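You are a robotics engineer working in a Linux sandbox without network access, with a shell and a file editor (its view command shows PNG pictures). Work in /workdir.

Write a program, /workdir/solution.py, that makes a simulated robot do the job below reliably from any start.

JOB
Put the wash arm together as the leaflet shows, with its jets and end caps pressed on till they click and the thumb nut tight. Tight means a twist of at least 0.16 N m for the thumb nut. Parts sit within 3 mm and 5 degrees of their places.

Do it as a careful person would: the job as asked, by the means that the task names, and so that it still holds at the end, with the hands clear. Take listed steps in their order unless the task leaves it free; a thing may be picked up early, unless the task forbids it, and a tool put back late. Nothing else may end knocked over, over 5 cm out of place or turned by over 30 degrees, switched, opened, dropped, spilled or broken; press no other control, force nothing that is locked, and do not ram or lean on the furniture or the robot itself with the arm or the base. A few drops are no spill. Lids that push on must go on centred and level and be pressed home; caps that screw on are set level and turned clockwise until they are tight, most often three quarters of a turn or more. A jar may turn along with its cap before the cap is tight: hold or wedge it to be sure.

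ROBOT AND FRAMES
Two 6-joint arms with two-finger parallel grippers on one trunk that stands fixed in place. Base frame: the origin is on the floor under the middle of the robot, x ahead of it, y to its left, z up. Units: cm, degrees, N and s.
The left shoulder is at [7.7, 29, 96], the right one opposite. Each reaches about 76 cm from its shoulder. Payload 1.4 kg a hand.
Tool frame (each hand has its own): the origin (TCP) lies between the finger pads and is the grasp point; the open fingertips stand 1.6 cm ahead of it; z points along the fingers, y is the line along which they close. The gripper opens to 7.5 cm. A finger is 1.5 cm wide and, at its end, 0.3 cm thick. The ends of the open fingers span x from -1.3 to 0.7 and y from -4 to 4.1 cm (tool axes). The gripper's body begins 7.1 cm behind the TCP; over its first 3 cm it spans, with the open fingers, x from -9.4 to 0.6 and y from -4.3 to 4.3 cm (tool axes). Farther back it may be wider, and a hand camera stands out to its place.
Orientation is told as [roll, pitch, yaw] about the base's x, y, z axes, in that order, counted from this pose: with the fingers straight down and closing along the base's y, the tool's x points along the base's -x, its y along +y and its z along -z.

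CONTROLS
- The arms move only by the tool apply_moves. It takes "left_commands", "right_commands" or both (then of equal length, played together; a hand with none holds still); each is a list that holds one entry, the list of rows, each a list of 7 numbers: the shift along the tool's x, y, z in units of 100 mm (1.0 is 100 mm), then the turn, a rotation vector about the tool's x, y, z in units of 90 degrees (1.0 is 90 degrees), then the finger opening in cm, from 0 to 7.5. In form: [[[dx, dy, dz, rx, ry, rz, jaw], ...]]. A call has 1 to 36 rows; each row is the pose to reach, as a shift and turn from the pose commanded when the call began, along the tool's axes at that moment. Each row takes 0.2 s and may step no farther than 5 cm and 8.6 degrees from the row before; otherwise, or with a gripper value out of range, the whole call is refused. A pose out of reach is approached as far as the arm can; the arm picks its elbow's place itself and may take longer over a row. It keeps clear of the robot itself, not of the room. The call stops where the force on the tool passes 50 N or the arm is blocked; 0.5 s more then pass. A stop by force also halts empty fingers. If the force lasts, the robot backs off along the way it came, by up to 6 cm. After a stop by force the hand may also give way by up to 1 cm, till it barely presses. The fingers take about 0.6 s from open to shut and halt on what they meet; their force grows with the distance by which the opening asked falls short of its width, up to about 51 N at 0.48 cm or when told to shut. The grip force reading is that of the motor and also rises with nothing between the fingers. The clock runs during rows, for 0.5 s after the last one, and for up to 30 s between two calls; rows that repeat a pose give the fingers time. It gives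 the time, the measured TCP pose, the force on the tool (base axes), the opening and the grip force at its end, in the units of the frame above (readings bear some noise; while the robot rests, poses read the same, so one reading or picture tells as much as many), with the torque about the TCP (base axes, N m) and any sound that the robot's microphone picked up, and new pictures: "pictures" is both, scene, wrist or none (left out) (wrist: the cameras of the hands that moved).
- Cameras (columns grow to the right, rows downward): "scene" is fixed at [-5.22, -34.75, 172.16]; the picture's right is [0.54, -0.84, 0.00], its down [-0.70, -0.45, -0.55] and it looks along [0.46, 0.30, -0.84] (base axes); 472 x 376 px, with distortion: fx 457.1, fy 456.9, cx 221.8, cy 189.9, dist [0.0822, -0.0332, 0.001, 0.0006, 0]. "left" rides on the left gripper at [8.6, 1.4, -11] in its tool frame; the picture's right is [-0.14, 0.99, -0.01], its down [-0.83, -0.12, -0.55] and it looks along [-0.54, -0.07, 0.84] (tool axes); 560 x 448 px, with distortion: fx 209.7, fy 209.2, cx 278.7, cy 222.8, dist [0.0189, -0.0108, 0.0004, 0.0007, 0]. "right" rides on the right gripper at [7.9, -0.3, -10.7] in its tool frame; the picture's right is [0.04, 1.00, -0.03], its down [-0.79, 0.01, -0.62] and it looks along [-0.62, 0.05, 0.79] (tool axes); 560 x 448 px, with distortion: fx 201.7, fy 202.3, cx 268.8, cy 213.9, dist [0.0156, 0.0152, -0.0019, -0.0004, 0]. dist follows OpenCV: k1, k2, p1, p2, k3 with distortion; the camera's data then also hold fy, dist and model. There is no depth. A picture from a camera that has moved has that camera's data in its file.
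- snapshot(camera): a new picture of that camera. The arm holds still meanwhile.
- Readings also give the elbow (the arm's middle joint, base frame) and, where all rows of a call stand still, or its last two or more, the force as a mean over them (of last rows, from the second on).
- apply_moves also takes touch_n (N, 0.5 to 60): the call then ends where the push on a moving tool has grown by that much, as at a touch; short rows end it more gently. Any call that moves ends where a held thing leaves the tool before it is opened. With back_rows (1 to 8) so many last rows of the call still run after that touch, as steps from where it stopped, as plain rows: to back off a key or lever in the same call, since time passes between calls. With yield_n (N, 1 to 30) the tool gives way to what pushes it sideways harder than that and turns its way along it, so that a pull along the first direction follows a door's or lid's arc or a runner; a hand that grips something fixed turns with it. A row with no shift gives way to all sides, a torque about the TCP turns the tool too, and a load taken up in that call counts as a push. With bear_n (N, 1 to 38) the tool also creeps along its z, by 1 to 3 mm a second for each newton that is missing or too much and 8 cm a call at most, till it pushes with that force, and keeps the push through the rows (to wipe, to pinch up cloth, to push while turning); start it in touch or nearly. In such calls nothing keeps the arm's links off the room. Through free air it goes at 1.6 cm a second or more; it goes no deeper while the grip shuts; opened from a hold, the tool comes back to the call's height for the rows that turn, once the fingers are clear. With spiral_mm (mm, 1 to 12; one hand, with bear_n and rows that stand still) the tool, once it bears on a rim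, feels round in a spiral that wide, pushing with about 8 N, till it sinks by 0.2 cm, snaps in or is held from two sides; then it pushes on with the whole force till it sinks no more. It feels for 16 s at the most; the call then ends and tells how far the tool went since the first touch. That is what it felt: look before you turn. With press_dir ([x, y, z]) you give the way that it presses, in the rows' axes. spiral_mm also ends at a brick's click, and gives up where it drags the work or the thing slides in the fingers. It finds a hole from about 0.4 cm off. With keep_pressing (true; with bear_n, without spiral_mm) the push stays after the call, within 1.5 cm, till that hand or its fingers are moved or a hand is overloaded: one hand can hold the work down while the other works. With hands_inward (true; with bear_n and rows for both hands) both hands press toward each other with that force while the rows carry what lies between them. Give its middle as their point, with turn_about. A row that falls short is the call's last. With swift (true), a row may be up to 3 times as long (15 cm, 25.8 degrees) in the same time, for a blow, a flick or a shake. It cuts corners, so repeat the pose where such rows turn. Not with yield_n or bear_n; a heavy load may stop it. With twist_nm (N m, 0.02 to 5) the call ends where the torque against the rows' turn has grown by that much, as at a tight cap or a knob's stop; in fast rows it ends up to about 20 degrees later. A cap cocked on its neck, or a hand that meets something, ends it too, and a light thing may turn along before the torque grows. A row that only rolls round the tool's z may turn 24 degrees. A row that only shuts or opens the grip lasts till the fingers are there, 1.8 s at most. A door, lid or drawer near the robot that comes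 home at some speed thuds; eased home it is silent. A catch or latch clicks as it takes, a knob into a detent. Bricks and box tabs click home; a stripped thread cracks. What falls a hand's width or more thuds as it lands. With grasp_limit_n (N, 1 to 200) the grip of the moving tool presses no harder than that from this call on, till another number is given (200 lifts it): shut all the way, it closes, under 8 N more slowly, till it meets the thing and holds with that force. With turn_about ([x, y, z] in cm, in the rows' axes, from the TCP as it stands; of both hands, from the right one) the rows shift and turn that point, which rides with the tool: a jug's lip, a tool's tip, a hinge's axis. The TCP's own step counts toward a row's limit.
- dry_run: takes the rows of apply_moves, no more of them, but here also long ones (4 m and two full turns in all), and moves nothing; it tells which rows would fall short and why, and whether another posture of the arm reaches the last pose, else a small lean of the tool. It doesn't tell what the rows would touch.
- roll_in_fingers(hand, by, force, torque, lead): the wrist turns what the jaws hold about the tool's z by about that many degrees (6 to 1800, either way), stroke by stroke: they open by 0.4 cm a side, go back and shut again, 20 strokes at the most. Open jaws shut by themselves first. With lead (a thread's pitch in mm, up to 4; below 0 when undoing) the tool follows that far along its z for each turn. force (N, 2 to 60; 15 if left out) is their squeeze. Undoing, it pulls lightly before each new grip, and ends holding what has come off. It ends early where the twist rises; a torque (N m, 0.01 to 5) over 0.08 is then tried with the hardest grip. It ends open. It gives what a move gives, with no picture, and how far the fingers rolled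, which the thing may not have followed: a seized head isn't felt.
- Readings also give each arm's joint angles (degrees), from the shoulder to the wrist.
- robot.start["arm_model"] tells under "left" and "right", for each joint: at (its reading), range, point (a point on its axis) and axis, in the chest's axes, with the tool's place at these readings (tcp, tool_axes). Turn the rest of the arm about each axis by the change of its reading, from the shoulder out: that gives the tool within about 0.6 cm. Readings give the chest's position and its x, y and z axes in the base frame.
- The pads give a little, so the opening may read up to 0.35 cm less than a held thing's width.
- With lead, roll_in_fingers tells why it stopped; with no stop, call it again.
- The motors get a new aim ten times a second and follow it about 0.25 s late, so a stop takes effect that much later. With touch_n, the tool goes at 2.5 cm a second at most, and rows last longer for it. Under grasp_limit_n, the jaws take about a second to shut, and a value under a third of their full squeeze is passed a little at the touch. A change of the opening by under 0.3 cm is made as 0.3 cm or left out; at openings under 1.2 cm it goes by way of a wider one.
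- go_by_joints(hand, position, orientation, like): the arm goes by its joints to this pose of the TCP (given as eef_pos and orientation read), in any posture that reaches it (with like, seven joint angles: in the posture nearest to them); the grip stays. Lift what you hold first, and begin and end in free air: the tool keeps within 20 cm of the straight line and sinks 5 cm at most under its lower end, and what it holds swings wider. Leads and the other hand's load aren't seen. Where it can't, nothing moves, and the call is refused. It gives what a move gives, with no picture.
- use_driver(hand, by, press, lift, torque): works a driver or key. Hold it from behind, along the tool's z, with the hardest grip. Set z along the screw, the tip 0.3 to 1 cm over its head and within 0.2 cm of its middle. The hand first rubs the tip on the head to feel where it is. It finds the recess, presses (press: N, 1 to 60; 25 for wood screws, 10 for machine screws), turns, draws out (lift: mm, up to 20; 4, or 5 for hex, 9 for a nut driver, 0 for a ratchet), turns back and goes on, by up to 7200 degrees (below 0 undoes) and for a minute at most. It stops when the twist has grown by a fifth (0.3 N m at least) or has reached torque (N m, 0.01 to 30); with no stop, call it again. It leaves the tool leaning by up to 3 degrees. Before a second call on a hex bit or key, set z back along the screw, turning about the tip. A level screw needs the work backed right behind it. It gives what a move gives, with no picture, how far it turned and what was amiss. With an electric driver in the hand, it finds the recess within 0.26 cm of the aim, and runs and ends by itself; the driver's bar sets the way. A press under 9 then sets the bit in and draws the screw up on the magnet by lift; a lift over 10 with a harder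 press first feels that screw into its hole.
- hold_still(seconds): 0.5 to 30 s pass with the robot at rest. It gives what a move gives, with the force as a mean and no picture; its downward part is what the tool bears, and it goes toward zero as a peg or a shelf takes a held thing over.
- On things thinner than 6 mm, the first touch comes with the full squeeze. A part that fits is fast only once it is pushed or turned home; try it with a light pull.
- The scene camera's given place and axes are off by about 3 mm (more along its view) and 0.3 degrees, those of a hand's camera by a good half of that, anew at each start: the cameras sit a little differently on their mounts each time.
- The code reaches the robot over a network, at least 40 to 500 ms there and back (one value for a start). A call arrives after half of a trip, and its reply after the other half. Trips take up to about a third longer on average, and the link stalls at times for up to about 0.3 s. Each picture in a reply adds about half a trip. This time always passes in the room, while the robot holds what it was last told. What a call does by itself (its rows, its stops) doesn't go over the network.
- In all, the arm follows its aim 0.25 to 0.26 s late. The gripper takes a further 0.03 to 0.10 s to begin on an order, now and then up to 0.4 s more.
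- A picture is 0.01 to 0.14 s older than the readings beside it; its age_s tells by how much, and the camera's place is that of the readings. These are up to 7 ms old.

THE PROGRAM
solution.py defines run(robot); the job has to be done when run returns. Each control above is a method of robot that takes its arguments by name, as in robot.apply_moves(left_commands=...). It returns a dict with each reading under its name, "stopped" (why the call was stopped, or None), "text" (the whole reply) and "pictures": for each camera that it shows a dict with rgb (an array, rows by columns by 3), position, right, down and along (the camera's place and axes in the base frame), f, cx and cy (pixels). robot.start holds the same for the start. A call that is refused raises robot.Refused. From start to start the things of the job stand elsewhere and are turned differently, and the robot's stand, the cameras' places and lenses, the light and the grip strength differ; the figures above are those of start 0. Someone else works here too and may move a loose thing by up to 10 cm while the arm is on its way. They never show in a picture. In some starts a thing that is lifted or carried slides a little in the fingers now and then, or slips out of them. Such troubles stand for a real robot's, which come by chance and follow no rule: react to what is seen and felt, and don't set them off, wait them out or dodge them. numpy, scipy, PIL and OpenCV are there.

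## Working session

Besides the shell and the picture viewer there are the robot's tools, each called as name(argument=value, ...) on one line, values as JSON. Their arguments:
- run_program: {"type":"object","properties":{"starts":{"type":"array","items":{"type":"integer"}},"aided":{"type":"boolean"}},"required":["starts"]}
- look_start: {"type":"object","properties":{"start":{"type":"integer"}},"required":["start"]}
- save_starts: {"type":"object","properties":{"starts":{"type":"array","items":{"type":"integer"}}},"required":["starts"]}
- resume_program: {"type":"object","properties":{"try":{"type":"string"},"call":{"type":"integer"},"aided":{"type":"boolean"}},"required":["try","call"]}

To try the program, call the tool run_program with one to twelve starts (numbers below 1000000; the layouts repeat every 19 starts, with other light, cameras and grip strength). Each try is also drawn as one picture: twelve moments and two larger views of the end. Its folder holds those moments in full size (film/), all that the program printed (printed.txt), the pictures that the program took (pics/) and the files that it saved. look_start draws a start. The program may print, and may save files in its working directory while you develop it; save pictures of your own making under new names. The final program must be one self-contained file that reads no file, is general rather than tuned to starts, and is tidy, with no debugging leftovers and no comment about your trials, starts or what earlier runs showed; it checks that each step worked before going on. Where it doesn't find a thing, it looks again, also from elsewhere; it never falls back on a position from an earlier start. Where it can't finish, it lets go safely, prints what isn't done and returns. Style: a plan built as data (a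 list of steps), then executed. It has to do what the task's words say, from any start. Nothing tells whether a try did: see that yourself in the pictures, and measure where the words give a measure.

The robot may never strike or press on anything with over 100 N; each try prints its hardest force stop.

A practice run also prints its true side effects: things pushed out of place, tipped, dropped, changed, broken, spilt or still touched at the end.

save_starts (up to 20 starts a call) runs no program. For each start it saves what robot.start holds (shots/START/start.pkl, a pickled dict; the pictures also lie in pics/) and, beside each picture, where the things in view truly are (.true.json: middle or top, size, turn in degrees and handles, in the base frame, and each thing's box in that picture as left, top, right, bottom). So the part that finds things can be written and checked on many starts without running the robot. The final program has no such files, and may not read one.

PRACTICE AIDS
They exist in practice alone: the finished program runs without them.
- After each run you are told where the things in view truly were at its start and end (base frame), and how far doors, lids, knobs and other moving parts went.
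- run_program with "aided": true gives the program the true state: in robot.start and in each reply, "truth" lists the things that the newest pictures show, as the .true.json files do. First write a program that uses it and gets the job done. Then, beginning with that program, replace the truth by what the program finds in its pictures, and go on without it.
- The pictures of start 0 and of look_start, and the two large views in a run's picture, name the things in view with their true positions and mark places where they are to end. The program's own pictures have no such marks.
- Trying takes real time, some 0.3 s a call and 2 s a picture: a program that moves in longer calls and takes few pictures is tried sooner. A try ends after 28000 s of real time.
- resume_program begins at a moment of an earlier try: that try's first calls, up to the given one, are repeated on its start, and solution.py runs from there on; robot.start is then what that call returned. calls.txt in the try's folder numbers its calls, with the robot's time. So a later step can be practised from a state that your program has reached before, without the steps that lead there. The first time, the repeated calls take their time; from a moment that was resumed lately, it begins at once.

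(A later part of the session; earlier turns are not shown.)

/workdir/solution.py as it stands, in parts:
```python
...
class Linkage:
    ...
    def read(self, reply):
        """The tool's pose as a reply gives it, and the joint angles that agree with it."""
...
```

```bash
cd /workdir && cat src/6_arm.py src/7_plan.py
```

```text
# ---------------------------------------------------------------- moving an arm

PAD = np.array([0.0, 0.0, 1.15])    # where things are held, in tool axes
FINGERTIP = np.array([0.45, 0.0, 1.6])   # the lowest point of the shut, leaning fingers
HEADROOM = 3.6                      # of the pads over what they pass on their way


def stance(point, heading, lean):
    """The tool pose with the pads at a point and the fingers leaning toward a heading."""
    rotation = turn(UP * heading) @ turn([0, -lean, 0]) @ FINGERS_DOWN
    return pose(rotation, point - rotation @ PAD)


class Arm:
    """Moves one arm to poses in the table frame, against its joints' friction."""
    STIFFNESS = np.array([80.0, 80, 80, 10, 10, 10])                # N m / rad
    FRICTION = np.array([0.4, 1.1, 0.8, 0.6, 0.6, 0.6]) * DEG       # how far a joint trails

    def __init__(self, robot, side, world):
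        self.robot, self.side, self.world = robot, side, world
        self.links = Linkage(side, robot.start, world.state)
        self.commanded, self.joints = self.links.read(robot.start)
        picture = robot.start["pictures"][side]
        axes = Rotation.from_matrix(np.c_[picture["right"], picture["down"], picture["along"]])
        self.bracket = inverse(self.links.forward(self.joints)[0]) @ pose(axes.as_matrix(), picture["position"])
        self.width = self.jaw = min(robot.start[f"{side}_width"], 7.5)
        self.aim, self.droop, self.trail = self.joints, np.zeros(6), [self.joints]
        self.reply, self.in_step, self.snapped = robot.start, False, False
        self.load = self.other = None

    def tool(self):
        return self.links.true(self.joints)[0]

    def pad(self):
        return apply(self.tool(), PAD)

    def mount(self):
        error = self.world.state[self.side, "mount"]
        return self.bracket @ pose(turn(error[3:]), error[:3])

    def azimuth(self, point):
        return bearing(point - self.links.base)

    def posture(self, goal, least_bend=31, yielding=False):
        """Joint angles for a pose, or None; a yielding arm stops short of its joints' limits."""
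        azimuth = self.azimuth(goal[:3, 3])
        roll = wrap(heading_of(goal) - azimuth)
        joints = self.links.solve(goal, np.array([-azimuth, 0.7, 1.4, 0.8, 1.57, roll]))
        if joints is None or self.links.bend(joints) < least_bend * DEG:
            return None
        within = np.clip(joints, *(self.links.limits + np.radians([4, -4])).T)
        return within if np.abs(within - joints).max() <= yielding * 25 * DEG else None

    def nearest(self, goal):
        """Joint angles for a pose, drawn in toward the shoulder as far as need be."""
        inward = -direction(self.azimuth(goal[:3, 3]))
        for pull in np.arange(0, 25, 0.7):
            joints = self.posture(shifted(goal, inward * pull), yielding=True)
            if joints is not None:
                return joints
        raise Trouble(f"the {self.side} hand can't reach a place")

    def call(self, control, **arguments):
        try:
            return getattr(self.robot, control)(**arguments)
        except self.robot.Refused as refusal:
            raise Halt(f"a move was refused: {refusal}") from None

    def note(self, reply):
        before, self.joints = self.joints, self.links.read(reply)[1]
        self.reply, self.width = reply, reply[f"{self.side}_width"]
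        self.snapped |= any(word in str(reply.get("heard")) for word in ("snap", "click"))
        self.links.moved(self.joints - before)
        halted = reply["stopped"] or "out of reach" in reply["text"]
        if halted:
            self.lose_step(reply)
        if reply["stopped"]:
            self.other.lose_step(reply)
        if self.load and (self.width < 0.6 or "left the tool" in str(reply["stopped"])):
            part = self.load
            self.world.lose(part)
            raise Trouble(f"the {part.name} slipped out of the fingers")
        if halted:
            raise Halt(reply["stopped"] or f"the {self.side} hand fell short")

    def lose_step(self, reply):
        """Notes that the robot has made the measured pose the commanded one."""
        self.commanded, self.joints = self.links.read(reply)
        self.aim, self.in_step = self.joints, False

    def twist(self):
        """How hard the work resists a clockwise turn, in N m, the joints' friction included."""
        return self.reply[f"{self.side}_moment"][2]

    def play(self, postures, look=False, **options):
        """Goes through a list of joint angles; with look, gives the view at their end."""
        poses, self.trail = [self.commanded], [self.aim, *postures]
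        for joints in postures:
            last, step = poses[-1], difference(self.links.forward(joints)[0], poses[-1])
            count = int(max(length(step[:3]) / 3.5, length(step[3:]) / (7.5 * DEG))) + 1
            poses += [pose(turn(step[3:] * k / count) @ last[:3, :3], last[:3, 3] + step[:3] * k / count)
                      for k in range(1, count + 1)]
        for first in range(1, len(poses), 36):
            part = poses[first:first + 36]
            steps = [inverse(self.commanded) @ goal for goal in part]
            rows = [np.r_[step[:3, 3] / 10, turn_vector(step[:3, :3]) / (90 * DEG), self.jaw].tolist()
                    for step in steps]
            pictures = "wrist" if look and part[-1] is poses[-1] else "none"
            reply = self.call("apply_moves", **{f"{self.side}_commands": [rows]}, pictures=pictures, **options)
            self.commanded, self.aim = part[-1], postures[-1]
            self.note(reply)
        return self.world.look(self, self.reply["pictures"][self.side]) if look else None

    def back_off(self):
        """Goes a little way back along the last move."""
        reached = np.argmin(length(np.array(self.trail) - self.joints))
        self.play(self.trail[reached::-1][:4])

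    def grip(self, opening, **options):
        self.jaw = float(np.clip(opening, 0, 7.5))
        self.play([self.aim] * 4, **options)

    def jump(self, goal):
        """Goes to a pose by the joints, which also tells anew what pose is commanded."""
        self.aim = self.nearest(goal)
        tool = self.links.forward(self.aim)[0]
        angles = Rotation.from_matrix(tool[:3, :3] @ FINGERS_DOWN).as_euler("xyz", degrees=True)
        reply = self.call("go_by_joints", hand=self.side, position=tool[:3, 3].tolist(), orientation=angles.tolist())
        self.commanded, self.in_step = tool, True
        self.note(reply)

    def shaken(self, postures, strength=1.0):
        """The postures with a small tremble that keeps the joints from sticking."""
        swing = (-1.0) ** np.arange(1, len(postures) + 1) * strength
        return list(np.array(postures) + np.outer(swing, self.FRICTION * [1, 1, -1, 1, 1, 1]))

    def settle(self, goal, look=True, rows=3):
        """Goes to a nearby pose and lets the tremble die away there."""
        joints = self.nearest(goal) - self.droop
        way = [self.aim + (joints - self.aim) * min(k / rows, 1) for k in range(1, rows + 12)]
        return self.play(self.shaken(way, np.minimum(np.arange(len(way))[::-1] / 6, 1.7)), look)

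    def hover(self, goal):
        """Settles at a pose in free air, and learns how far the joints droop there."""
        view = self.settle(goal)
        self.droop += 0.3 * np.clip(self.joints - self.aim - self.droop, -self.FRICTION, self.FRICTION)
        return view

    def rise(self, height, look=False):
        """Goes straight up by a height, slowly at first."""
        start = self.tool()
        lifts = [lift for lift in (0.2, 0.5, 0.9, 1.4, 2.0, 2.8, 3.8, 5.0, 6.5) if lift < height]
        way = self.shaken([self.nearest(shifted(start, UP * lift)) for lift in lifts])
        return self.play(way + [self.nearest(shifted(start, UP * height))] * (1 + look), look)

    def travel(self, goal, look=False):
        """Goes over everything to a pose, swinging sideways at the nearer of the two ends."""
        if not self.in_step:
            self.play([self.nearest(self.overhead(self.tool(), 6))])
            with suppress(Halt):
                self.jump(self.tool())
        start = self.tool()
        corners = [apply(start, PAD), apply(goal, PAD)]
        near, far = sorted(corners, key=lambda corner: corner[0])
        if far[0] > near[0] + 3 and abs(far[1] - near[1]) > 8:
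            corners.insert(1, np.r_[max(near[0], min(far[0], 38)), far[1:]])
        run = np.r_[0, np.cumsum(length(np.diff(corners, axis=0)) + 1e-6)]
        spin = difference(goal, start)[3:]
        way = []
        for share in np.linspace(0, 1, int(run[-1] / 3) + 2):
            rotation = turn(spin * share) @ start[:3, :3]
            point = [np.interp(share * run[-1], run, axis) for axis in np.transpose(corners)]
            way.append(self.overhead(pose(rotation, point - rotation @ PAD)))
        return self.play([self.nearest(step) for step in way + [goal] * (1 + look)], look)

    def overhead(self, tool, extra=0.0):
        """A pose, raised if need be to clear whatever stands near it."""
        posts, pad = self.world.posts(), apply(tool, PAD)
        width = 5 + 13 * bool(self.load and self.load.name in BODIES)
        tops = posts[:, 2] - np.maximum(length(posts[:, :2] - pad[:2]) - posts[:, 3] - width, 0)
        return shifted(tool, UP * max(max(tops.max(), 2.4) + HEADROOM + extra - pad[2], 0))

    def look(self):
        return self.world.look(self, self.robot.snapshot(camera=self.side)["pictures"][self.side])

    def nudge(self, point, shift):
        """Moves a point that rides with the tool a little sideways, by the wrist alone."""
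        tool, jacobian = self.links.true(self.joints)
        slopes = (jacobian[:3] + np.cross(jacobian[3:].T, point - tool[:3, 3]).T)[:2, 3:5]
        change = np.linalg.solve(slopes, shift[:2])
        aim, pulse = self.aim.copy(), np.zeros(6)
        aim[3:5], pulse[3:5] = self.joints[3:5] + change, np.clip(2 * change, -0.4 * DEG, 0.4 * DEG)
        self.play([aim + pulse, aim])

    def swing(self, point):
        """How a point that rides with the tool moves as the shoulder alone turns."""
        tool, jacobian = self.links.true(self.joints)
        return jacobian[:3, 1] + np.cross(jacobian[3:, 1], point - tool[:3, 3])

    def loaded(self, joints, force, twist=0.0):
        """What to command for the tool to bear down, and twist clockwise, at these joint angles."""
        jacobian = self.links.true(joints)[1]
        return joints - (jacobian[2] * force / 100 + jacobian[5] * twist) / self.STIFFNESS

    def lower(self, point, depth):
        """Brings a point that rides with the tool down by the shoulder alone."""
        angle = depth / -self.swing(point)[2] + 0.7 * self.FRICTION[1]
        last = self.aim.copy()
        last[1] = self.joints[1] - self.droop[1] + angle
        self.play([self.aim + (last - self.aim) * share for share in (0.3, 0.5, 0.65, 0.8, 0.9, 1)])

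    def bear(self, force, twist=0.0, look=False):
        """Presses straight down with a force and a clockwise twist, which are brought on evenly."""
        last = self.loaded(self.joints - self.droop, force, twist)
        return self.play([self.aim + (last - self.aim) * k / 6 for k in range(1, 7)], look)

    def wind(self, pivot, angle, force):
        """Turns the tool clockwise round an upright line while it bears down."""
        start, count = self.tool(), int(abs(angle) / (5 * DEG)) + 2
        spins = [turn(-UP * part) for part in np.linspace(0, angle, count)]
        way = [self.nearest(pose(spin, pivot - spin @ pivot) @ start) for spin in spins]
        self.play([self.loaded(joints - self.droop, force) for joints in way])

    def release(self, opening):
        """Eases off any force, then opens the fingers."""
        for _ in range(2):
            self.bear(0)
        self.grip(opening)
# ---------------------------------------------------------------- choosing a grasp

GRASP_HEIGHTS = {"wash jet": 0.9, "wide jet": 0.9, "end cap": 0.95, "bearing sleeve": 1.3,
                 "rinse arm": 0.95, "thrust ring": 0.8, "thumb nut": 1.2}
JAW_ROOM = 1.4                      # how much wider than a part the fingers open
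LEANS = np.array([14, 18, 22, 26, 31, 37, 43]) * DEG
STAND = 20.0                        # how far ahead a low hand has to stay of the robot's stand


@dataclass(frozen=True, order=True)
class Approach:
    """A way for a hand to stand at a place, and how awkward it is."""
    cost: float
    heading: float = 0.0


def gripper_points(arm, opening):
    """Points all over the fingers, the gripper's body, the wrist and the camera, in tool axes."""
    points = [arm.mount()[:3, 3] + corner for corner in itertools.product((-2.4, -0.8, 0.8, 2.4), repeat=3)]
    points += itertools.product(np.linspace(-9.4, 0.6, 6), np.linspace(-4.3, 4.3, 6), [-7.1])
    points += itertools.product((-7.4, -1.4), (-3, 3), (-13, -19, -25))
    for z in (1.6, 1.2, 0.7, 0.1, -0.6, -1.4, -2.4, -3.4, -4.4, -5.4):
        back, front, thickness = (np.interp(-z, -FINGER[:, 0], column) for column in FINGER.T[1:])
        points += [(x, side * (opening / 2 + y), z) for x in np.linspace(back, front, 7)
                   for y in (0, thickness + 0.1) for side in (-1, 1)]
    return np.array(points)


def crowding(points, posts):
    """A cost that grows as points come near the things that stand on the table."""
    beside = length(points[:, None, :2] - posts[:, :2]) - posts[:, 3]
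    room = np.maximum(beside, points[:, 2:] - posts[:, 2]).min(0)
    return np.square(np.maximum(0.45 + 0.05 * posts[:, 2] - room, 0) / 0.5).sum()


def approach(arm, point, lean, opening, posts, headings=None, facing=None):
    """The least awkward way for an arm to bring its pads to a point at a given lean."""
    azimuth, best = arm.azimuth(point), Approach(np.inf)
    body = gripper_points(arm, opening)
    posts = posts[(length(posts[:, :2] - point[:2]) < 20 + posts[:, 3]) & (posts[:, 2] > point[2] - 0.7)]
    options = []
    for heading in azimuth + np.arange(-75, 76, 15) * DEG if headings is None else headings:
        aside = wrap(heading - azimuth)
        wrist = point - direction(heading) * 25.5 * np.sin(lean - 10 * DEG)
        if 17 < length((wrist - arm.links.base)[:2]) < 55 and abs(aside) < 110 * DEG:
            tool = stance(point, heading, lean)
            hand, camera = apply(tool, body), (tool @ arm.mount())[:3, 3]
            cost = (aside / (65 * DEG)) ** 2 + crowding(hand, posts)
            cost += 2 * max(STAND - hand[:, 0].min(), 0) ** 2 + 1.5 * max(5.5 - camera[2], 0) ** 2
            cost += 0 if facing is None else 2.5 * np.sin(heading - facing) ** 4
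            options.append(Approach(cost, heading))
    for option in sorted(options):
        if option.cost < best.cost:
            joints = arm.posture(stance(point, option.heading, lean), least_bend=35)
            if joints is not None:
                stretch = max(60 * DEG - arm.links.bend(joints), 0) / (16 * DEG)
                best = min(best, Approach(option.cost + stretch ** 2, option.heading))
    return best
```

```bash
cd /workdir && cat src/8_job.py
```

```text
# ---------------------------------------------------------------- the job

@dataclass(frozen=True)
class Step:
    """One step of the leaflet; one that brings a new part tells where along and above the wash arm it goes."""
    part: str
    means: str
    along: float = 0.0
    height: float = None


PLAN = [
    *(Step("wash jet", "click_on", along, DECK) for along in (4.8, 7.4, 10.0, -4.8, -7.4, -10.0)),
    *(Step("wide jet", "click_on", along, DECK) for along in (12.6, -12.6)),
    *(Step("end cap", "click_on", along, DECK) for along in (15.6, -15.6)),
    Step("bearing sleeve", "slide_on", 0.0, HUB_TOP),
    Step("rinse arm", "slide_on", 0.0, 4.4),
    Step("thrust ring", "slide_on", 0.0, 5.9),
    Step("rinse arm", "straighten"),
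    Step("thumb nut", "start_on", 0.0, SPINDLE_TOP),
    Step("thumb nut", "tighten"),
    Step("rinse arm", "straighten"),
]
TIGHT = 0.16        # N m
MOST_TURNS = 14
ATTEMPTS = 7
MISHAPS = (Trouble, ValueError, LookupError)
RIM = (0.0, 0.65)   # ahead of and beside a mouth, like the places where it is felt for
FEELERS = [(0, 0), RIM, (0, 0), (0, 0), RIM, (-0.2, 0), (0.2, 0), RIM, (0, -0.2), (0, 0.2)]
FIRST_LOOKS = [(36, 18), (44, 12), (47, 26), (38, 2), (50, 8), (36, -6), (44, -4), (32, 10)]
LOOKS = [(-14, 26), (-3, 30), (-10, 14), (-13, 36), (-23, 27), (4, 22), (2, 6), (-12, 3)]     # from the hub, on either side


def tight(twists):
    """Whether twist readings show the nut tight, allowing for the joints' friction and their scatter."""
    return sum(max(twist - TIGHT - 0.05, 0) for twist in twists) > 0.1


class Job:
    """Carries out the steps of the plan."""

    def __init__(self, robot):
        self.robot, self.world = robot, World(robot.start)
        self.arms = self.left, self.right = [Arm(robot, side, self.world) for side in ("left", "right")]
        self.left.other, self.right.other = self.right, self.left
        self.working, self.steps, self.doubts = set(self.arms), list(PLAN), []
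        self.choice, self.failures, self.turned = (), Counter(), 0.0
        for arm in self.arms:
            self.world.look(arm, robot.start["pictures"][arm.side])

    @property
    def wash_arm(self):
        return self.world.wash_arm

    def seat(self, step, height=None):
        return self.world.point(self.wash_arm, step.along, step.height if height is None else height)

    def width_of(self, name):
        return 2 * SHAPES[name].radius * self.world.scale

    # ------------------------------------------------------------ looking

    def resting_pose(self, arm):
        """Where an arm is drawn back on its own side, clear of the work and of the other arm."""
        outward = np.sign(arm.links.base[1])
        room = self.world.point(self.wash_arm)[1] * outward + 15 if self.wash_arm else -6
        azimuth = outward * np.arcsin(np.clip(room / 22, -0.3, 0.42))
        return stance(arm.links.base + 17 * direction(azimuth) + 22 * UP, azimuth, 0)

    def park(self, arm):
        arm.travel(self.resting_pose(arm))
        self.working.discard(arm)

    def nearer(self, point):
        return min(self.arms, key=lambda arm: length(point - arm.links.base))

    def use(self, arm):
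        for other in self.working - {arm}:
            self.park(other)
        self.working = {arm}

    def look_at(self, arm, spot):
        self.use(arm)
        offset = np.r_[spot[:2], 0] - arm.links.base
        reach, azimuth = np.clip(length(offset), 28, 48), bearing(offset)
        arm.jaw = 0.0
        arm.travel(stance(arm.links.base + reach * direction(azimuth) + 17 * UP, azimuth, 16 * DEG), look=True)

    def wanted(self):
        return Counter(step.part for step in self.steps if step.height)

    def count(self, name):
        return sum(thing.trust > 1.2 for thing in self.world.loose(name))

    def look_beside(self, arm, ahead, aside):
        self.look_at(arm, self.world.point(self.wash_arm) + [ahead, aside * np.sign(arm.links.base[1]), 0])

    def search(self, wanted, looks):
        """Looks over the table until the wanted numbers of parts are known."""
        while self.world.falls:
            spot = self.world.falls.pop()
            arm = self.nearer(spot)
            self.look_at(arm, spot - 6 * direction(arm.azimuth(spot)))
        for arm in sorted(self.arms, key=lambda arm: arm not in self.working):
            for look in looks:
                if any(self.count(name) < number for name, number in wanted.items()):
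                    self.look_beside(arm, *look)

    def forget(self):
        self.world.forget()
        for arm in self.arms:
            arm.links.forget()

    def survey(self):
        """Maps the table and gauges both arms by it, anew if the pictures don't agree."""
        for again in range(3):
            if again:
                self.forget()
            for spot in FIRST_LOOKS * 2:
                if not self.world.found:
                    self.look_at(self.left if spot[1] > 0 else self.right, spot)
            if not self.world.found:
                raise Trouble("the wash arm was not found")
            for arm, looks in (self.left, [(0, 0)] + LOOKS[:3]), (self.right, LOOKS[:3]):
                for look in looks:
                    self.look_beside(arm, *look)
            if not self.world.surprised:
                break
        self.search(self.wanted(), LOOKS[3:])

    # ------------------------------------------------------------ fetching

    def to_part(self, arm, part, lean):
        headings = None
        if part.name == "rinse arm":
            headings = self.world.angle(part) + np.array([-15, 0, 15, 165, 180, 195]) * DEG
        point = self.world.point(part, 0, GRASP_HEIGHTS[part.name])
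        resting = apply(self.resting_pose(arm.other), [-4.4, 0, 0])
        posts = np.vstack([self.world.posts(part), np.r_[resting[:2], 40, 8]])
        return approach(arm, point, lean, self.width_of(part.name) + JAW_ROOM, posts, headings)

    def to_seat(self, arm, step, lean):
        point, posts = self.seat(step, step.height + GRASP_HEIGHTS[step.part]), self.world.posts()
        posts = posts[length(posts[:, :2] - point[:2]) > 0.5]
        return approach(arm, point, lean, self.width_of(step.part) + 0.6, posts,
                        facing=self.world.angle(self.wash_arm) - np.pi / 2)

    def fetch(self, step):
        """Picks up a part for a step, by way of the table and the other hand if that is easier."""
        steepest = LEANS[0 if step.along else 2]
        for relays in range(3):
            self.search({step.part: 1}, LOOKS)
            ways = [(arm, lean) for arm in self.arms for lean in LEANS]
            taking = {(arm, lean, part): self.to_part(arm, part, lean).cost + ((lean - LEANS[0]) / (14 * DEG)) ** 2
                      + self.failures[arm, lean] + 2 * self.failures[arm, part]
                      for arm, lean in ways for part in self.world.loose(step.part) if part.trust > 1.2}
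            fitting = {(arm, lean): self.to_seat(arm, step, lean).cost + (max(lean - steepest, 0) / (9 * DEG)) ** 2
                       for arm, lean in ways}
            by_relay = min(taking.values(), default=np.inf) + min(fitting.values()) + 2.5
            if by_relay == np.inf:
                raise Trouble(f"no {step.part} was found within reach")
            arm, lean, part = min(taking, key=lambda way: taking[way] + fitting[way[:2]])
            direct = taking[arm, lean, part] + fitting[arm, lean]
            if direct < by_relay + 5 * relays or step.part == "rinse arm":
                self.pick(arm, lean, part)
                return arm, self.to_seat(arm, step, lean).heading
            arm, lean, part = min(taking, key=taking.get)
            self.pick(arm, lean, part)
            self.hand_over(arm, lean, *min(fitting, key=fitting.get))
        raise Trouble(f"no hand can bring the {step.part} to its place")

    def pick(self, arm, lean, part):
        world, width = self.world, self.width_of(part.name)
        self.use(arm)
        self.choice, heading = ((arm, lean), (arm, part)), self.to_part(arm, part, lean).heading

        def grasp_point():
            if part in world.things and len(part.missed) > len(part.seen):
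                world.lose(part)
            if part not in world.things:
                raise Trouble(f"the {part.name} isn't where it was")
            return world.point(part, 0, GRASP_HEIGHTS[part.name])

        arm.jaw = width + JAW_ROOM
        expected = world.point(part, 0, GRASP_HEIGHTS[part.name])
        arm.travel(stance(expected + 4.5 * UP, heading, lean), look=True)
        if length((grasp_point() - arm.pad())[:2]) > 1.2:
            heading = self.to_part(arm, part, lean).heading
            arm.travel(stance(grasp_point() + 4.5 * UP, heading, lean), look=True)
        arm.hover(stance(grasp_point() + 2.0 * UP, heading, lean))
        for _ in range(3):
            arm.hover(stance(grasp_point(), heading, lean))
            if length(grasp_point() - arm.pad()) < 0.2:
                break
        world.state.loosen(part, [0.15, 0.15, 0, 0.02])
        arm.grip(0, grasp_limit_n=200)
        world.state.observe(lambda: apply(inverse(arm.tool()), world.point(part, 0, GRASP_HEIGHTS[part.name]))[1],
                            arm.links.keys + [part], 0.0, 0.03)
        arm.look()
        if abs(arm.width + 0.11 - width) > 0.3 or part not in world.things:
            raise Trouble(f"the fingers didn't close on the {part.name}")
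        world.attach(part, arm)
        arm.snapped = False
        arm.rise(4.0)

    def hand_over(self, arm, lean, taker, takers_lean):
        """Stands the held part on a bare spot of the table that the taker reaches well."""
        world, part, hub = self.world, arm.load, self.world.point(self.wash_arm)
        spots = [hub + [ahead, aside, 0] for ahead in range(-13, 0, 2) for aside in range(-16, 17, 2)]
        spots = [spot for spot in spots if min(world.gap(t, spot) for t in world.things if t is not part) > 4.5]

        def remoteness(spot):
            stretch = sum(max(length(spot - hand.links.base) - 38 - slant / (2.3 * DEG), 0) ** 2 / 50
                          for hand, slant in ((arm, lean), (taker, takers_lean)))
            return stretch + length(spot - hub) / 30 + max(STAND + 13 - spot[0], 0) ** 2 / 2

        spot = min(spots, key=remoteness)
        view = arm.travel(world.carrying(part, spot + 6 * UP, arm.azimuth(spot)), look=True)
        spot = min(spots, key=lambda spot: remoteness(spot) + view.roughness(spot))
        arm.travel(world.carrying(part, spot + 2.5 * UP, arm.azimuth(spot)))
        arm.hover(world.carrying(part, spot + 0.5 * UP, arm.azimuth(spot)))
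        arm.lower(world.point(part), world.point(part)[2] + 0.4)
        world.detach(part)
        world.state.loosen(part, [0.1, 0.1, 0.3, 0])
        part.level = 0.0
        world.state.observe(lambda: world.state[part][2], [part], part.level, 0.02)
        arm.release(self.width_of(part.name) + 2 * JAW_ROOM)
        arm.rise(4.5, look=True)

    # ------------------------------------------------------------ fitting

    def shake_up(self, arm, angle=0.6 * DEG):
        """Allows for a push having moved the wash arm and bent the robot's arm a little."""
        self.world.state.loosen(self.wash_arm, [0.12, 0.12, 0, angle])
        self.world.state.loosen((arm.side, "field"), [0.06] * 3 + [0.1 * DEG] * 3)

    def line_up(self, arm, heading, mouth):
        """Holds the part just over a point, so that the shoulder alone brings it down on it."""
        world, part = self.world, arm.load
        looked = True
        for tries in range(20):
            foot = world.point(part)
            arc = arm.swing(foot)
            gap = foot[2] - mouth()[2]
            miss = mouth() - foot + arc / arc[2] * gap
            if not 0.2 < gap < 0.9 or length(miss) > 0.5:
                looked = arm.hover(world.carrying(part, mouth() + arc / arc[2] * 0.55, heading()))
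            elif length(miss) > 0.05 + 0.005 * tries:
                looked = arm.nudge(foot, miss)
            elif looked:
                break
            else:
                looked = arm.look()
        return world.point(part)[2] - mouth()[2]

    def carry_to(self, arm, heading, mouth):
        """Brings the held part over a point of the wash arm, and follows that if it has been moved."""
        world, wash_arm = self.world, self.wash_arm
        for height in (0, 0, 5, 0, 9, 0):
            spot = (world.point(wash_arm) - [height, 0, 0] if height else mouth()) * [1, 1, 0]
            above = spot + UP * (SPINDLE_TOP * world.scale + 2 + height)
            arm.travel(world.carrying(arm.load, above, heading()), look=True)
            if wash_arm.in_sight and length((spot - mouth())[:2]) < 1.5:
                return arm.travel(world.carrying(arm.load, mouth() + 2 * UP, heading()))
        raise Trouble("the wash arm isn't where it was")

    def touch_down(self, arm, heading, mouth, enough):
        """Sets the held part on a point with a light push; tells whether it got far enough below the point."""
        gap = self.line_up(arm, heading, mouth)
        arm.lower(self.world.point(arm.load), gap + 0.6)
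        for force in (5, 9):
            self.shake_up(arm)
            arm.bear(force, look=True)
            sunk = (mouth() - self.world.point(arm.load))[2]
            if not 0.35 * enough < sunk < enough:
                break
        return sunk > enough

    def gauge(self, arm, mouth):
        """Learns where the part sits in the fingers from its resting at a mouth's height."""
        world, part = self.world, arm.load
        world.state.loosen(part, [0.3, 0.3, 0.3, 0])
        arm.look()
        world.state.observe(lambda: (world.point(part) - mouth())[2], arm.links.keys + [part, "scale"], 0.0, 0.03)

    def set_on(self, arm, heading, mouth, depth):
        """Feels for a mouth with the held part; whenever that sinks in by a depth, yields whether this is sure."""
        self.carry_to(arm, lambda: heading, mouth)
        drift, gauged = np.zeros(3), False
        for feeler in FEELERS if depth > 0.5 else FEELERS[1:]:
            offset = turn(UP * heading)[:, :2] @ feeler
            enough = np.inf if feeler == RIM else 0.55 * depth
            if self.touch_down(arm, lambda: heading, lambda: mouth() + offset - drift, enough) or arm.snapped:
                yield gauged
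            else:
                drift[:2] = np.clip(drift + 0.6 * (self.world.point(arm.load) - mouth() - offset), -0.3, 0.3)[:2]
                self.gauge(arm, mouth)
                gauged = True
            self.shake_up(arm)
            arm.rise(mouth()[2] + 1.2 - self.world.point(arm.load)[2])
        raise Trouble(f"the {arm.load.name} doesn't find its seat")

    def click_on(self, step):
        arm, heading = self.fetch(step)
        bare = next(mark for mark in self.wash_arm.marks if mark[1] == step.along)
        depth = 0.28 if step.part == "end cap" else 0.7
        for sure in self.set_on(arm, heading, lambda: self.seat(step, NIPPLE_TOP), depth):
            self.press(arm, 28)
            if arm.snapped or sure:
                break
        self.leave(step, arm)
        for force in (36, 46, 46):
            if not arm.snapped:
                self.press_home(step, arm, force)
        if not arm.snapped:
            self.look_at(arm, self.seat(step))
            if (step.part, step.along, step.height) in self.wash_arm.missed:
                self.world.mark(bare)
                raise Trouble(f"the {step.part} didn't stay on")
            self.doubts.append(f"no click was heard from one {step.part}")

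    def press(self, arm, force):
        """Bears down harder by degrees, up to a force, until something clicks."""
        for share in (0.5, 0.75, 1.0):
            if not arm.snapped:
                arm.bear(share * force)

    def leave(self, step, arm):
        """Lets go of a fitted part."""
        self.world.fit(arm.load, step.along, step.height)
        self.shake_up(arm)
        arm.release(self.width_of(step.part) + (0.6 if step.along else JAW_ROOM))
        arm.rise(2.5 if step.along else self.seat(step, SPINDLE_TOP)[2] + 2.5 - arm.pad()[2], look=True)

    def set_finger_on(self, step, arm):
        """Sets the shut fingertips on the top of a fitted part."""
        rotation = arm.tool()[:3, :3]

        def above(height):
            top = self.seat(step, step.height + SHAPES[step.part].height)
            return pose(rotation, top + height * UP - rotation @ FINGERTIP)

        arm.hover(above(1.6))
        arm.hover(above(0.7))
        for _ in range(3):
            tip = apply(arm.tool(), FINGERTIP)
            arc, miss = arm.swing(tip), apply(above(0.15), FINGERTIP) - tip
            gap = -miss[2]
            miss += arc / arc[2] * gap
            if length(miss) < 0.1:
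                break
            arm.nudge(tip, miss)
        arm.lower(tip, gap + 0.2)
        arm.bear(5)
        self.shake_up(arm)

    def press_home(self, step, arm, force):
        """Presses on a part's top till it clicks."""
        arm.grip(0)
        self.set_finger_on(step, arm)
        self.press(arm, force)
        arm.release(0)
        arm.rise(2.0, look=True)

    def slide_on(self, step):
        arm, heading = self.fetch(step)
        world, part = self.world, arm.load

        def mouth():
            return self.seat(step, SPINDLE_TOP)

        def crosswise():
            askew = wrap(world.angle(self.wash_arm) + np.pi / 2 - world.angle(part), np.pi)
            return heading_of(arm.tool()) + askew if step.part == "rinse arm" else heading

        self.carry_to(arm, crosswise, mouth)
        for _ in range(5):
            gap = self.line_up(arm, crosswise, mouth)
            arm.lower(world.point(part), gap + 0.4)
            for height in (SHAFT_TOP + 0.4, SHAFT_TOP - 1.0, step.height - 0.2):
                self.shake_up(arm)
                arm.settle(world.carrying(part, self.seat(step, height), crosswise()), rows=8)
                if world.point(part)[2] > self.seat(step, max(height, step.height))[2] + 0.6:
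                    break
            else:
                break
            arm.rise(mouth()[2] + 1.5 - world.point(part)[2], look=True)
        else:
            raise Trouble(f"the {step.part} doesn't go down the spindle")
        arm.bear(6, look=True)
        self.leave(step, arm)

    def straighten(self, step):
        """Checks that the rinse arm lies crosswise; if not, shuts the jaws on the line where it should lie."""
        world, rinse_arm = self.world, self.world.mounted(step.part)
        arm = self.nearer(world.point(rinse_arm))
        self.use(arm)
        for _ in range(12):
            askew = self.skew(arm, rinse_arm)
            if abs(askew) < 2.5 * DEG:
                return
            heading = arm.azimuth(world.point(rinse_arm))
            heading += wrap(world.angle(rinse_arm) - np.clip(askew, -12 * DEG, 12 * DEG) - heading, np.pi)
            for move, height in (arm.travel, 4.0), (arm.hover, 2.0), (arm.hover, 0.0), (arm.hover, 0.0):
                tube = world.point(rinse_arm, 0, GRASP_HEIGHTS[step.part]) - direction(heading) * 10.2 * world.scale
                move(stance(tube + height * UP, heading, LEANS[0]))
            arm.grip(0, grasp_limit_n=10)
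            arm.grip(7.5, grasp_limit_n=200)
            arm.rise(4.0)
        raise Trouble("the rinse arm doesn't stay crosswise")

    def skew(self, arm, rinse_arm):
        """Looks how far the rinse arm is from crosswise."""
        world, arm.jaw = self.world, 7.5
        for aside in np.radians([0, 30, -30]):
            hub = world.point(self.wash_arm)
            heading = arm.azimuth(hub) + aside
            view = arm.travel(stance(hub - 7 * direction(heading) + 14 * UP, heading, LEANS[0]), look=True)
            angle = view.tube(world.point(rinse_arm), world.scale)
            if angle is not None and self.wash_arm.in_sight:
                world.state.shift(rinse_arm, [0, 0, 0, angle - world.angle(rinse_arm)], 0)
                return wrap(angle - world.angle(self.wash_arm) - np.pi / 2, np.pi)
        raise Trouble("the rinse arm doesn't show")

    # ------------------------------------------------------------ the nut

    def start_on(self, step):
        arm, heading = self.fetch(step)
        next(self.set_on(arm, heading, lambda: self.seat(step), 0.45))
        self.leave(replace(step, height=self.world.point(arm.load)[2] / self.world.scale), arm)

    def hold_down(self, arm):
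        """Leaves a hand pressing on an end cap, so that the wash arm can't turn along; tells whether it could."""
        caps = [step for step in PLAN if step.part == "end cap"]
        posts = np.vstack([self.world.posts(), np.r_[self.world.point(self.wash_arm)[:2], 40, 10.5]])
        ways = {(cap, lean): approach(arm, self.seat(cap, DECK + 2.7), lean, 0, posts)
                for cap in caps for lean in [*LEANS, 50 * DEG]}
        cap, lean = min(ways, key=lambda way: ways[way].cost + ((way[1] - LEANS[1]) / (18 * DEG)) ** 2)
        if ways[cap, lean].cost == np.inf:
            return False
        self.use(arm)
        arm.jaw = 0.0
        for height in (10, 6):
            arm.travel(stance(self.seat(cap, DECK + height), ways[cap, lean].heading, lean), look=True)
        if len(self.wash_arm.missed) > len(self.wash_arm.seen):
            raise Trouble("the wash arm isn't where it was")
        self.set_finger_on(cap, arm)
        arm.bear(12, look=True)
        if length(apply(arm.tool(), FINGERTIP) - self.seat(cap, DECK + SHAPES[cap.part].height)) > 1.1:
            raise Trouble("the fingers slid off the end cap")
        return True

    def sweep(self, arm, lean, point):
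        """The headings, in clockwise order, that an arm takes with ease round a point."""
        hand, others = gripper_points(arm, 6), cKDTree(apply(arm.other.tool(), gripper_points(arm.other, 0)))

        def easy(heading):
            tool = stance(point, heading, lean)
            return others.query(apply(tool, hand))[0].min() > 3 and arm.posture(tool, least_bend=40) is not None

        headings = arm.azimuth(point) + np.arange(85, -86, -10) * DEG
        return max((list(run) for fits, run in itertools.groupby(headings, easy) if fits), key=len, default=[])

    def take_hold(self, arm, part, lean, heading):
        """Shuts the fingers on a part that sits on the spindle, without pushing it aside."""
        def middle():
            return self.world.point(part, 0, GRASP_HEIGHTS[part.name])

        for _ in range(4):
            self.shake_up(arm)
            arm.hover(stance(middle(), heading, lean))
            if length(middle() - arm.pad()) < 0.3:
                break
        for _ in range(3):
            if length((middle() - arm.pad())[:2]) > 0.08:
                arm.nudge(arm.pad(), middle() - arm.pad())
        arm.grip(0, grasp_limit_n=35)
        if abs(arm.width + 0.11 - self.width_of(part.name)) > 0.35:
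            raise Trouble(f"the fingers didn't close on the {part.name}")

    def tighten(self, step):
        """Runs the nut down stroke by stroke while the other hand holds the wash arm."""
        world, nut = self.world, self.world.mounted(step.part)

        def middle():
            return world.point(nut, 0, GRASP_HEIGHTS[nut.name])

        arm = self.nearer(middle())
        held = self.hold_down(arm.other)
        self.working.add(arm)
        if not held:
            self.use(arm)
        lean = max(LEANS, key=lambda lean: len(self.sweep(arm, lean, middle())) - lean / (5 * DEG))
        self.choice, spare = ("sweep",), self.failures["sweep"]
        arm.jaw = opening = self.width_of(nut.name) + 2 * JAW_ROOM
        arm.travel(stance(middle() + 3 * UP, self.sweep(arm, lean, middle())[spare], lean), look=True)
        twists, most = [], self.turned + MOST_TURNS * 2 * np.pi
        while not tight(twists) and len(twists) < 15:
            if self.turned > most:
                raise Trouble("the thumb nut doesn't come down on its seat")
            headings = self.sweep(arm, lean, middle())
            headings = headings[spare:len(headings) - spare]
            back = [heading for heading in headings[::-1] if wrap(heading - heading_of(arm.tool())) > 15 * DEG]
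            arm.play([arm.nearest(stance(middle(), heading, lean)) - arm.droop for heading in back])
            self.take_hold(arm, nut, lean, headings[0])
            stood = self.stroke(arm, nut, headings[0] - headings[-1], 0 if held else 5)
            twists = twists + stood if stood else []
            arm.release(opening)
        self.shake_up(arm, 8 * DEG)
        arm.rise(4.0, look=True)
        if held:
            arm.other.release(0)
            arm.other.rise(4.0)
        if world.state[nut][2] > SHAFT_TOP * world.scale + 0.35:
            if spare < 2:
                raise Trouble("the thumb nut sticks before it is down")
            self.doubts.append("the thumb nut seems not to be right down")
        if not tight(twists):
            self.doubts.append(f"the fingers slip on the thumb nut at a twist of {np.median(twists):.2f} N m")

    def stroke(self, arm, nut, angle, force):
        """Turns the nut on by an angle, or hard against its seat; gives the twists that it stood there."""
        world, twists = self.world, []
        while angle > 3 * DEG and len(twists) < 5 and not tight(twists):
            bit = min(angle, (6 if twists else 30) * DEG)
            push = 0 if twists else 6 if self.turned < 4 * np.pi else 3
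            arm.wind(world.point(nut, 0, GRASP_HEIGHTS[nut.name]), bit, max(force, push))
            angle, self.turned = angle - bit, self.turned + bit
            twists = twists + [arm.twist()] if arm.twist() > 0.115 else []
            if not twists:
                sinking = min(PITCH * bit / (2 * np.pi), world.state[nut][2] - SHAFT_TOP * world.scale)
                world.state.shift(nut, [0, 0, -sinking, 0], [0, 0, 0.015, 0])
            elif len(twists) == 1 and not tight(twists):
                arm.grip(0, grasp_limit_n=200)
        return twists

    # ------------------------------------------------------------ the whole

    def recover(self):
        """Gets the working hands free and clear after a mishap."""
        for arm in self.working:
            with suppress(*MISHAPS):
                if not arm.in_step:
                    arm.back_off()
            with suppress(*MISHAPS):
                if arm.load is None:
                    arm.release(max(arm.jaw, arm.width + 1))
            with suppress(*MISHAPS):
                arm.rise(4.0, look=True)
            with suppress(*MISHAPS):
                if arm.load:
                    self.hand_over(arm, LEANS[2], arm, LEANS[0])

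    def do(self, step):
        """Carries out a step, another way if it fails, and mapping the table anew if it fails again."""
        self.world.sought = set(self.wanted())
        self.failures.clear()
        for attempt in range(ATTEMPTS):
            try:
                self.choice = ()
                if attempt % 3 == 2:
                    self.forget()
                if not self.world.found:
                    self.survey()
                return getattr(self, step.means)(step)
            except MISHAPS as mishap:
                print(f"{step.part}: {mishap}")
                self.failures.update(self.choice)
                self.recover()
        raise Trouble(f"gave up on the {step.part}")


def run(robot):
    job = Job(robot)
    try:
        while job.steps:
            job.do(job.steps[0])
            job.steps.pop(0)
    except Trouble as trouble:
        undone = ", ".join(f"{step.means.replace('_', ' ')} {step.part}" for step in job.steps)
        print(f"Stopped: {trouble}. Not done: {undone}.")
    for doubt in job.doubts:
        print(f"Not sure: {doubt}.")
    for arm in list(job.working):
        with suppress(*MISHAPS):
            job.park(arm)
```

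```bash
cd /workdir && cat build.py dev/hook.py dev/ed.py dev/g.py dev/tr.sh dev/o1.py dev/o6.py; ls dev runs | head -120
```

```text
import glob,sys
s='\n\n'.join(open(f).read().rstrip('\n')+'\n' for f in sorted(glob.glob('/workdir/src/*.py')))
open('/workdir/dev/sol.py','w').write(s)
if 'lib' not in sys.argv:
    if 'dev' in sys.argv: s+='\n\n'+open('/workdir/dev/hook.py').read()+'\n'+'\n'.join(a for a in sys.argv[2:])+'\n'
    open('/workdir/solution.py','w').write(s)
# ======== dev hook
import sys as _sys, os as _os, pickle as _pk, time as _time, traceback as _tb
_sys.path.insert(0,'/workdir/dev')
np.set_printoptions(suppress=True,linewidth=200,precision=2)
_LOG=[];_G=dict(n=0,truth=[],job=None,t=0,calls=0)
_print=print
def print(*a):
    with open('trace.txt','a') as f: _print(*a,file=f)
    if str(a[0])[0] not in ' [=': _print(str(a[0])[-400:].replace('; trying again',''))
def _pack(r):
    r=dict(r);r['pictures']={k:{**p,'rgb':cv2.imencode('.png',p['rgb'])[1]} for k,p in (r.get('pictures') or {}).items()};return r
class _Rob:
    def __init__(s,r): s.r=r;s.start=r.start;s.Refused=r.Refused
    def __getattr__(s,n):
        def f(**k):
            r=getattr(s.r,n)(**k);_LOG.append((n,k,_pack(r)));_G['t']=r.get('t',_G['t']);_G['calls']+=1
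            if r.get('pictures') and 'truth' in r: _G['truth']=r['truth']
            if r.get('heard'): print('   HEARD',r['heard'],'call',_G['calls'])
            if r.get('stopped') or 'out of reach' in r['text']: print('   STOP',r.get('stopped'),'call',_G['calls'])
            return r
        return f
def _short(a):
    if isinstance(a,Arm): return a.side[0].upper()
    if isinstance(a,Thing): return a.name+(str(_G['job'].world.point(a).round(1)) if a in _G['job'].world.things else '')
    if isinstance(a,Step): return f'{a.part}@{a.along}'
    if isinstance(a,float): return '%.0f'%(a/DEG)
    return '' if callable(a) else str(a)
def _trace(cls,n):
    f=getattr(cls,n)
    def g(s,*a,**k):
        print(f"[{_G['calls']} {_G['t']:.0f}s]",n,*map(_short,a));return f(s,*a,**k)
    setattr(cls,n,g)
for _n in 'pick hand_over click_on slide_on start_on hold_down press_home leave recover stand_up straighten survey forget gauge tighten'.split():
    if hasattr(Job,_n): _trace(Job,_n)
_tw=Arm.wind;_G['tw']=[]
def _tw2(s,*a): _tw(s,*a);_G['tw'].append(s.twist())
Arm.wind=_tw2
_st=Job.stroke
def _st2(s,arm,*a):
    _G['tw']=[]
    try: return _st(s,arm,*a)
    finally: print('   twist',*_G['tw'],'w',arm.width,'off',arm.pad()-s.world.point(a[0],0,1.2))
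Job.stroke=_st2
_sk=Job.skew
def _sk2(s,*a):
    r=_sk(s,*a);print('   skew %.1f'%(r/DEG));return r
Job.skew=_sk2
_look=World.look
def _rel(p,c,a): d=np.array(p)-c;u=direction(a%np.pi);return np.array([d@u,d@np.cross(UP,u),d[2]])
def _look2(W,arm,pic):
    v=_look(W,arm,pic);_G['n']+=1;im=pic['rgb'][...,::-1].copy()
    for t in W.things:
        for m in t.marks:
            if t.holder not in(None,arm): continue
            p=v.project(W.centre(t,m));c=(0,255,0) if m in t.seen else (0,0,255) if m in t.missed else (0,255,255)
            cv2.circle(im,tuple(np.int32(np.clip(p,-99,999)*8)),10,c,-1,cv2.LINE_AA,3)
    fr=[f.name for f in _tb.extract_stack() if hasattr(Job,f.name) or hasattr(Arm,f.name)];fr=[f for f in fr if f not in('play','do','fetch','settle')][-2:]
    cv2.putText(im,f"{_G['n']} {'.'.join(fr)}",(4,16),0,.5,(255,0,255));cv2.imwrite(f"dbg/{_G['n']:03d}.jpg",im,[1,92])
    w=W.wash_arm;s=f"  #{_G['n']} c{_G['calls']} {arm.side[0]} {'.'.join(fr)} pad{arm.pad()} w{arm.width:.2f}"
    if w: s+=f" wash {len(w.seen)}/{len(w.missed)}"
    o=[t for t in W.things if t is not w];s+=f" parts {sum(len(t.seen) for t in o)}/{sum(len(t.missed) for t in o)}"
    if arm.load and w:
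        L=arm.load;e=_rel(W.point(L),W.point(w),W.angle(w));s+=f" load {len(L.seen)}/{len(L.missed)} in{apply(L.grip,W.state[L][:3])} rel{e}"
        T=_G['truth'];tw=[t for t in T if t['name']=='wash arm'];tl=[t for t in T if t['name']==L.name]
        if tw and tl:
            tw=tw[0];tl=min(tl,key=lambda t:length(np.array(t['centre'][:2])-W.point(L)[:2]))
            s+=f" TRUE{_rel(np.r_[tl['centre'][:2],tl['centre'][2]-tl['size'][2]/2],np.r_[tw['centre'][:2],tw['foot_top_z'][0]],tw['yaw']*DEG)} tilt {tl['tilt']}"
    elif 'pick' in fr and o:
        t=min(o,key=lambda t:length(W.point(t)-arm.pad()));s+=f" off{arm.pad()-W.point(t,0,GRASP_HEIGHTS.get(t.name,0))} {len(t.seen)}/{len(t.missed)}"
    for t in W.things:
        if t.holder is w and w: s+=f" {t.name[:5]} {len(t.seen)}/{len(t.missed)} z{W.state[t][2]/W.scale:.2f}"+(f" a{W.state[t][3]/DEG%180:.1f}" if t.name in ROWS else f" off{arm.pad()-W.point(t,0,1.2)}")
    for t in _G['truth']:
        if t['name'] in SHAPES and t['tilt']>5: s+=f" TILT {t['name']} {t['centre']} {t['tilt']}"
    print(s);return v
World.look=_look2
class _P(_pk.Pickler):
    def persistent_id(s,o):
        if isinstance(o,_Rob): return 'robot'
        if isinstance(o,type) and globals().get(o.__name__) is o and o.__module__==Job.__module__: return o.__name__
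class _U(_pk.Unpickler):
    def persistent_load(s,k): return _G['robot'] if k=='robot' else globals()[k]
_do=Job.do
def _do2(s,step):
    k=[i for i,p in enumerate(PLAN) if p is step][0];print(f"=== STEP {k} {_short(step)} call {_G['calls']} t {_G['t']:.0f} scale {s.world.scale:.3f}")
    with open(f'dbg/step{k}.pkl','wb') as f: _P(f).dump((s,_G['calls'],_G['n']))
    return _do(s,step)
Job.do=_do2
_init=Job.__init__
def _init2(s,robot):
    _G['job']=s
    if RESUME:
        j,_G['calls'],_G['n']=_U(open(f'/workdir/runs/{RESUME[0]}/dbg/step{RESUME[1]}.pkl','rb')).load();s.__dict__.update(dict(doubts=[],choice=(),failures=Counter(),turned=0.0),**j.__dict__);s.steps=PLAN[RESUME[-1]:];s.left.other,s.right.other=s.right,s.left;[setattr(t,'marks',[]) for t in s.world.things if t.name=='rinse arm' and t.holder]
    else: _init(s,robot)
Job.__init__=_init2
_run=run;RESUME=None
def run(robot):
    _os.makedirs('dbg',exist_ok=True);open('trace.txt','w');_G['robot']=r=_Rob(robot);_G['truth']=robot.start.get('truth',[]);t0=_time.time()
    try: _run(r)
    except Exception: print(_tb.format_exc())
    finally:
        _pk.dump((_pack(robot.start),_LOG),open('log.pkl','wb'));print(f"END calls {_G['calls']} pics {_G['n']} t {_G['t']:.0f} real {_time.time()-t0:.0f} cpu {_time.process_time():.0f}")
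def sub(p,old,new,n=1):
    p='/workdir/src/'+p if '/' not in p else p;s=open(p).read();assert s.count(old)>=1,('MISSING',old[:60]);assert n==0 or s.count(old)==n,('COUNT',s.count(old),old[:60]);open(p,'w').write(s.replace(old,new))
def between(p,a,b,new):
    p='/workdir/src/'+p if '/' not in p else p;s=open(p).read();assert s.count(a)==1,('COUNT',s.count(a),a);i=s.index(a);j=s.index(b,i+1) if b else len(s);open(p,'w').write(s[:i]+new+s[j:])
import sys,cv2,glob;sys.path.insert(0,'/workdir/dev')
from plot import grid
# g.py cols zoom run:n,n,n run:n ...   zoom>1 crops round the fingertips
ims=[];z=float(sys.argv[2])
for a in sys.argv[3:]:
    r,ns=a.split(':');d=glob.glob(f'/workdir/runs/*{r}')
    for n in ns.split(','):
        im=cv2.imread(f'{sorted(d)[-1]}/dbg/{int(n):03d}.jpg')
        if z>1: im=cv2.resize(cv2.getRectSubPix(im,(int(420/z),int(330/z)),(276,200)),(420,330),interpolation=cv2.INTER_CUBIC);cv2.putText(im,r+':'+n,(4,16),0,.5,(255,0,255))
        elif z<1: im=cv2.resize(im,None,fx=z,fy=z,interpolation=cv2.INTER_AREA)
        ims.append(im)
grid(ims,int(sys.argv[1]))
#!/bin/bash
# tr.sh RUN from to : compact trace
awk "/$2/,/$3/" /workdir/runs/$1/trace.txt | sed 's/ parts [0-9/]*//; s/  */ /g; s/in\[[^]]*\]//; s/\[ /[/g' | cut -c1-${4:-170}
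import sys,pickle,numpy as np
sys.path.insert(0,'/workdir/dev')
import sol
np.set_printoptions(suppress=True,precision=2,linewidth=200)
class U(pickle.Unpickler):
    def persistent_load(s,k): return None if k=='robot' else getattr(sol,k)
def load(run,k): return U(open(f'/workdir/runs/{run}/dbg/step{k}.pkl','rb')).load()[0]
if __name__=='__main__':
    run=sys.argv[1]
    for k in sys.argv[2].split(','):
        j=load(run,k);S=j.world.state
        for side in('left','right'):
            print(k,side,'off',np.degrees(S[side,'offsets']),'sd',np.degrees(S.sigma((side,'offsets'))),'sag',np.degrees(S[side,'sag']),'base',S[side,'base'][:3],np.degrees(S[side,'base'][3:]))
    st,L=pickle.load(open(f'/workdir/runs/{run}/log.pkl','rb'))
    for c in sys.argv[3:]:
        r=L[int(c)-1][2]
        for side in('left','right'): print(c,side,r[side+'_joint angles'],r[side+'_eef_pos'],r[side+'_orientation'])
from o1 import *
from sol import *
import glob,re,inspect,textwrap
def views():
    V=[]
    for d in sorted(glob.glob('/workdir/runs/021_*')):
        run=d.split('/')[-1];st,L=pickle.load(open(d+'/log.pkl','rb'));T=open(d+'/trace.txt').read()
        for k in (13,16):
            m=re.search(rf'=== STEP {k} .* call (\d+)',T)
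            if not m: continue
            j=load(run,k);W=j.world;n=0;R=W.mounted('rinse arm');R.marks=[]
            for name,kw,r in L[int(m[1]):]:
                A=j.left if 'left_commands' in kw or 'left' in (kw.get('hand'),kw.get('camera')) else j.right
                if name!='snapshot': A.note(r)
                if r['pictures']:
                    if A.width<7.3 or n>5: break
                    p=r['pictures'][A.side];v=W.look(A,{**p,'rgb':cv2.imdecode(p['rgb'],1)});n+=1;t={x['name']:x for x in r['truth']}
                    V.append((run,k,v,W.point(W.wash_arm,0,4.4),W.scale,W.angle(W.wash_arm),t['rinse arm']['yaw']-t['wash arm']['yaw'],A.pad()[2]))
    return V
V=views()
src=textwrap.dedent(inspect.getsource(View.tube)).replace('return angles[score.argmax() % len(angles)] if score.max() > 6 else None','k=score.argmax()%720;return angles[k],score.max(),np.roll(score[360:1080],360-k)[30:-30].max()')
exec(src,sol.__dict__)
for hw in (.6,.7,.8):
    for b in (0,.3,.6):
        sol.TUBE=(hw,b,1.5);o=np.array([sol.tube(x[2],x[3],x[4]) for x in V]);e=np.degrees(wrap(o[:,0]-[x[5]+x[6]*DEG+np.pi/2 for x in V],np.pi));print(hw,b,'score',o[:,1].mean().round(1),o[:,1].min().round(1),'2nd',o[:,2].max().round(1),'err',e.std().round(2),np.abs(e).max().round(1))
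        if (hw,b)==(.7,.3): print(' '.join(f'{x[0][9:]}/z{x[7]:.0f}:{ee:.1f}({s[1]:.0f},{s[2]:.0f})' for x,ee,s in zip(V,e,o)))
dev:
__pycache__
a1.py
a2.py
a3.py
a4.py
a5.py
a6.py
a7.py
a8.py
a9.py
b1.py
b2.py
b3.py
b4.py
c1.py
c2.py
c3.py
c4.py
c5.py
c6.py
d1.py
d2.py
e1.py
e2.py
e3.py
e4.py
ed.py
fake.py
g.py
h1.py
hook.py
kin.py
lay.py
leaf2.py
m1.py
n1.py
n2.py
o1.py
o2.py
o3.py
o4.py
o5.py
o6.py
plot.py
rp.py
s1.py
s2.py
sfm.py
sol.py
tr.sh
vis.py
x_dry.py
x_j.py
x_nonut.py
x_nut.py

runs:
002_start0
003_start0
005_start11
005_start14
005_start7
006_start14
007_start14
008_start13
008_start7
010_start1000
010_start1001
010_start1002
010_start1003
010_start1004
010_start1005
010_start1009
010_start1010
010_start1011
010_start1012
010_start1013
010_start1015
011_start7
012_start7
013_start7
014_start7
015_start11
015_start14
015_start17
015_start2
015_start3
015_start8
016_start14
016_start17
016_start7
017_start0
017_start2
017_start7
018_start1
018_start11
018_start2
018_start3
018_start4
018_start5
018_start6
018_start8
019_start0
020_start8
021_start10
021_start12
021_start13
021_start15
021_start16
021_start17
021_start18
021_start4
021_start5
021_start6
021_start7
021_start9
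022_start5
023_start12
023_start20
```

```bash
cd /workdir && cp -r src src_bak7 && python3 build.py && python3 -c "import ast;ast.parse(open('solution.py').read())" && wc solution.py
```

```text
 1860 10373 90079 solution.py
```

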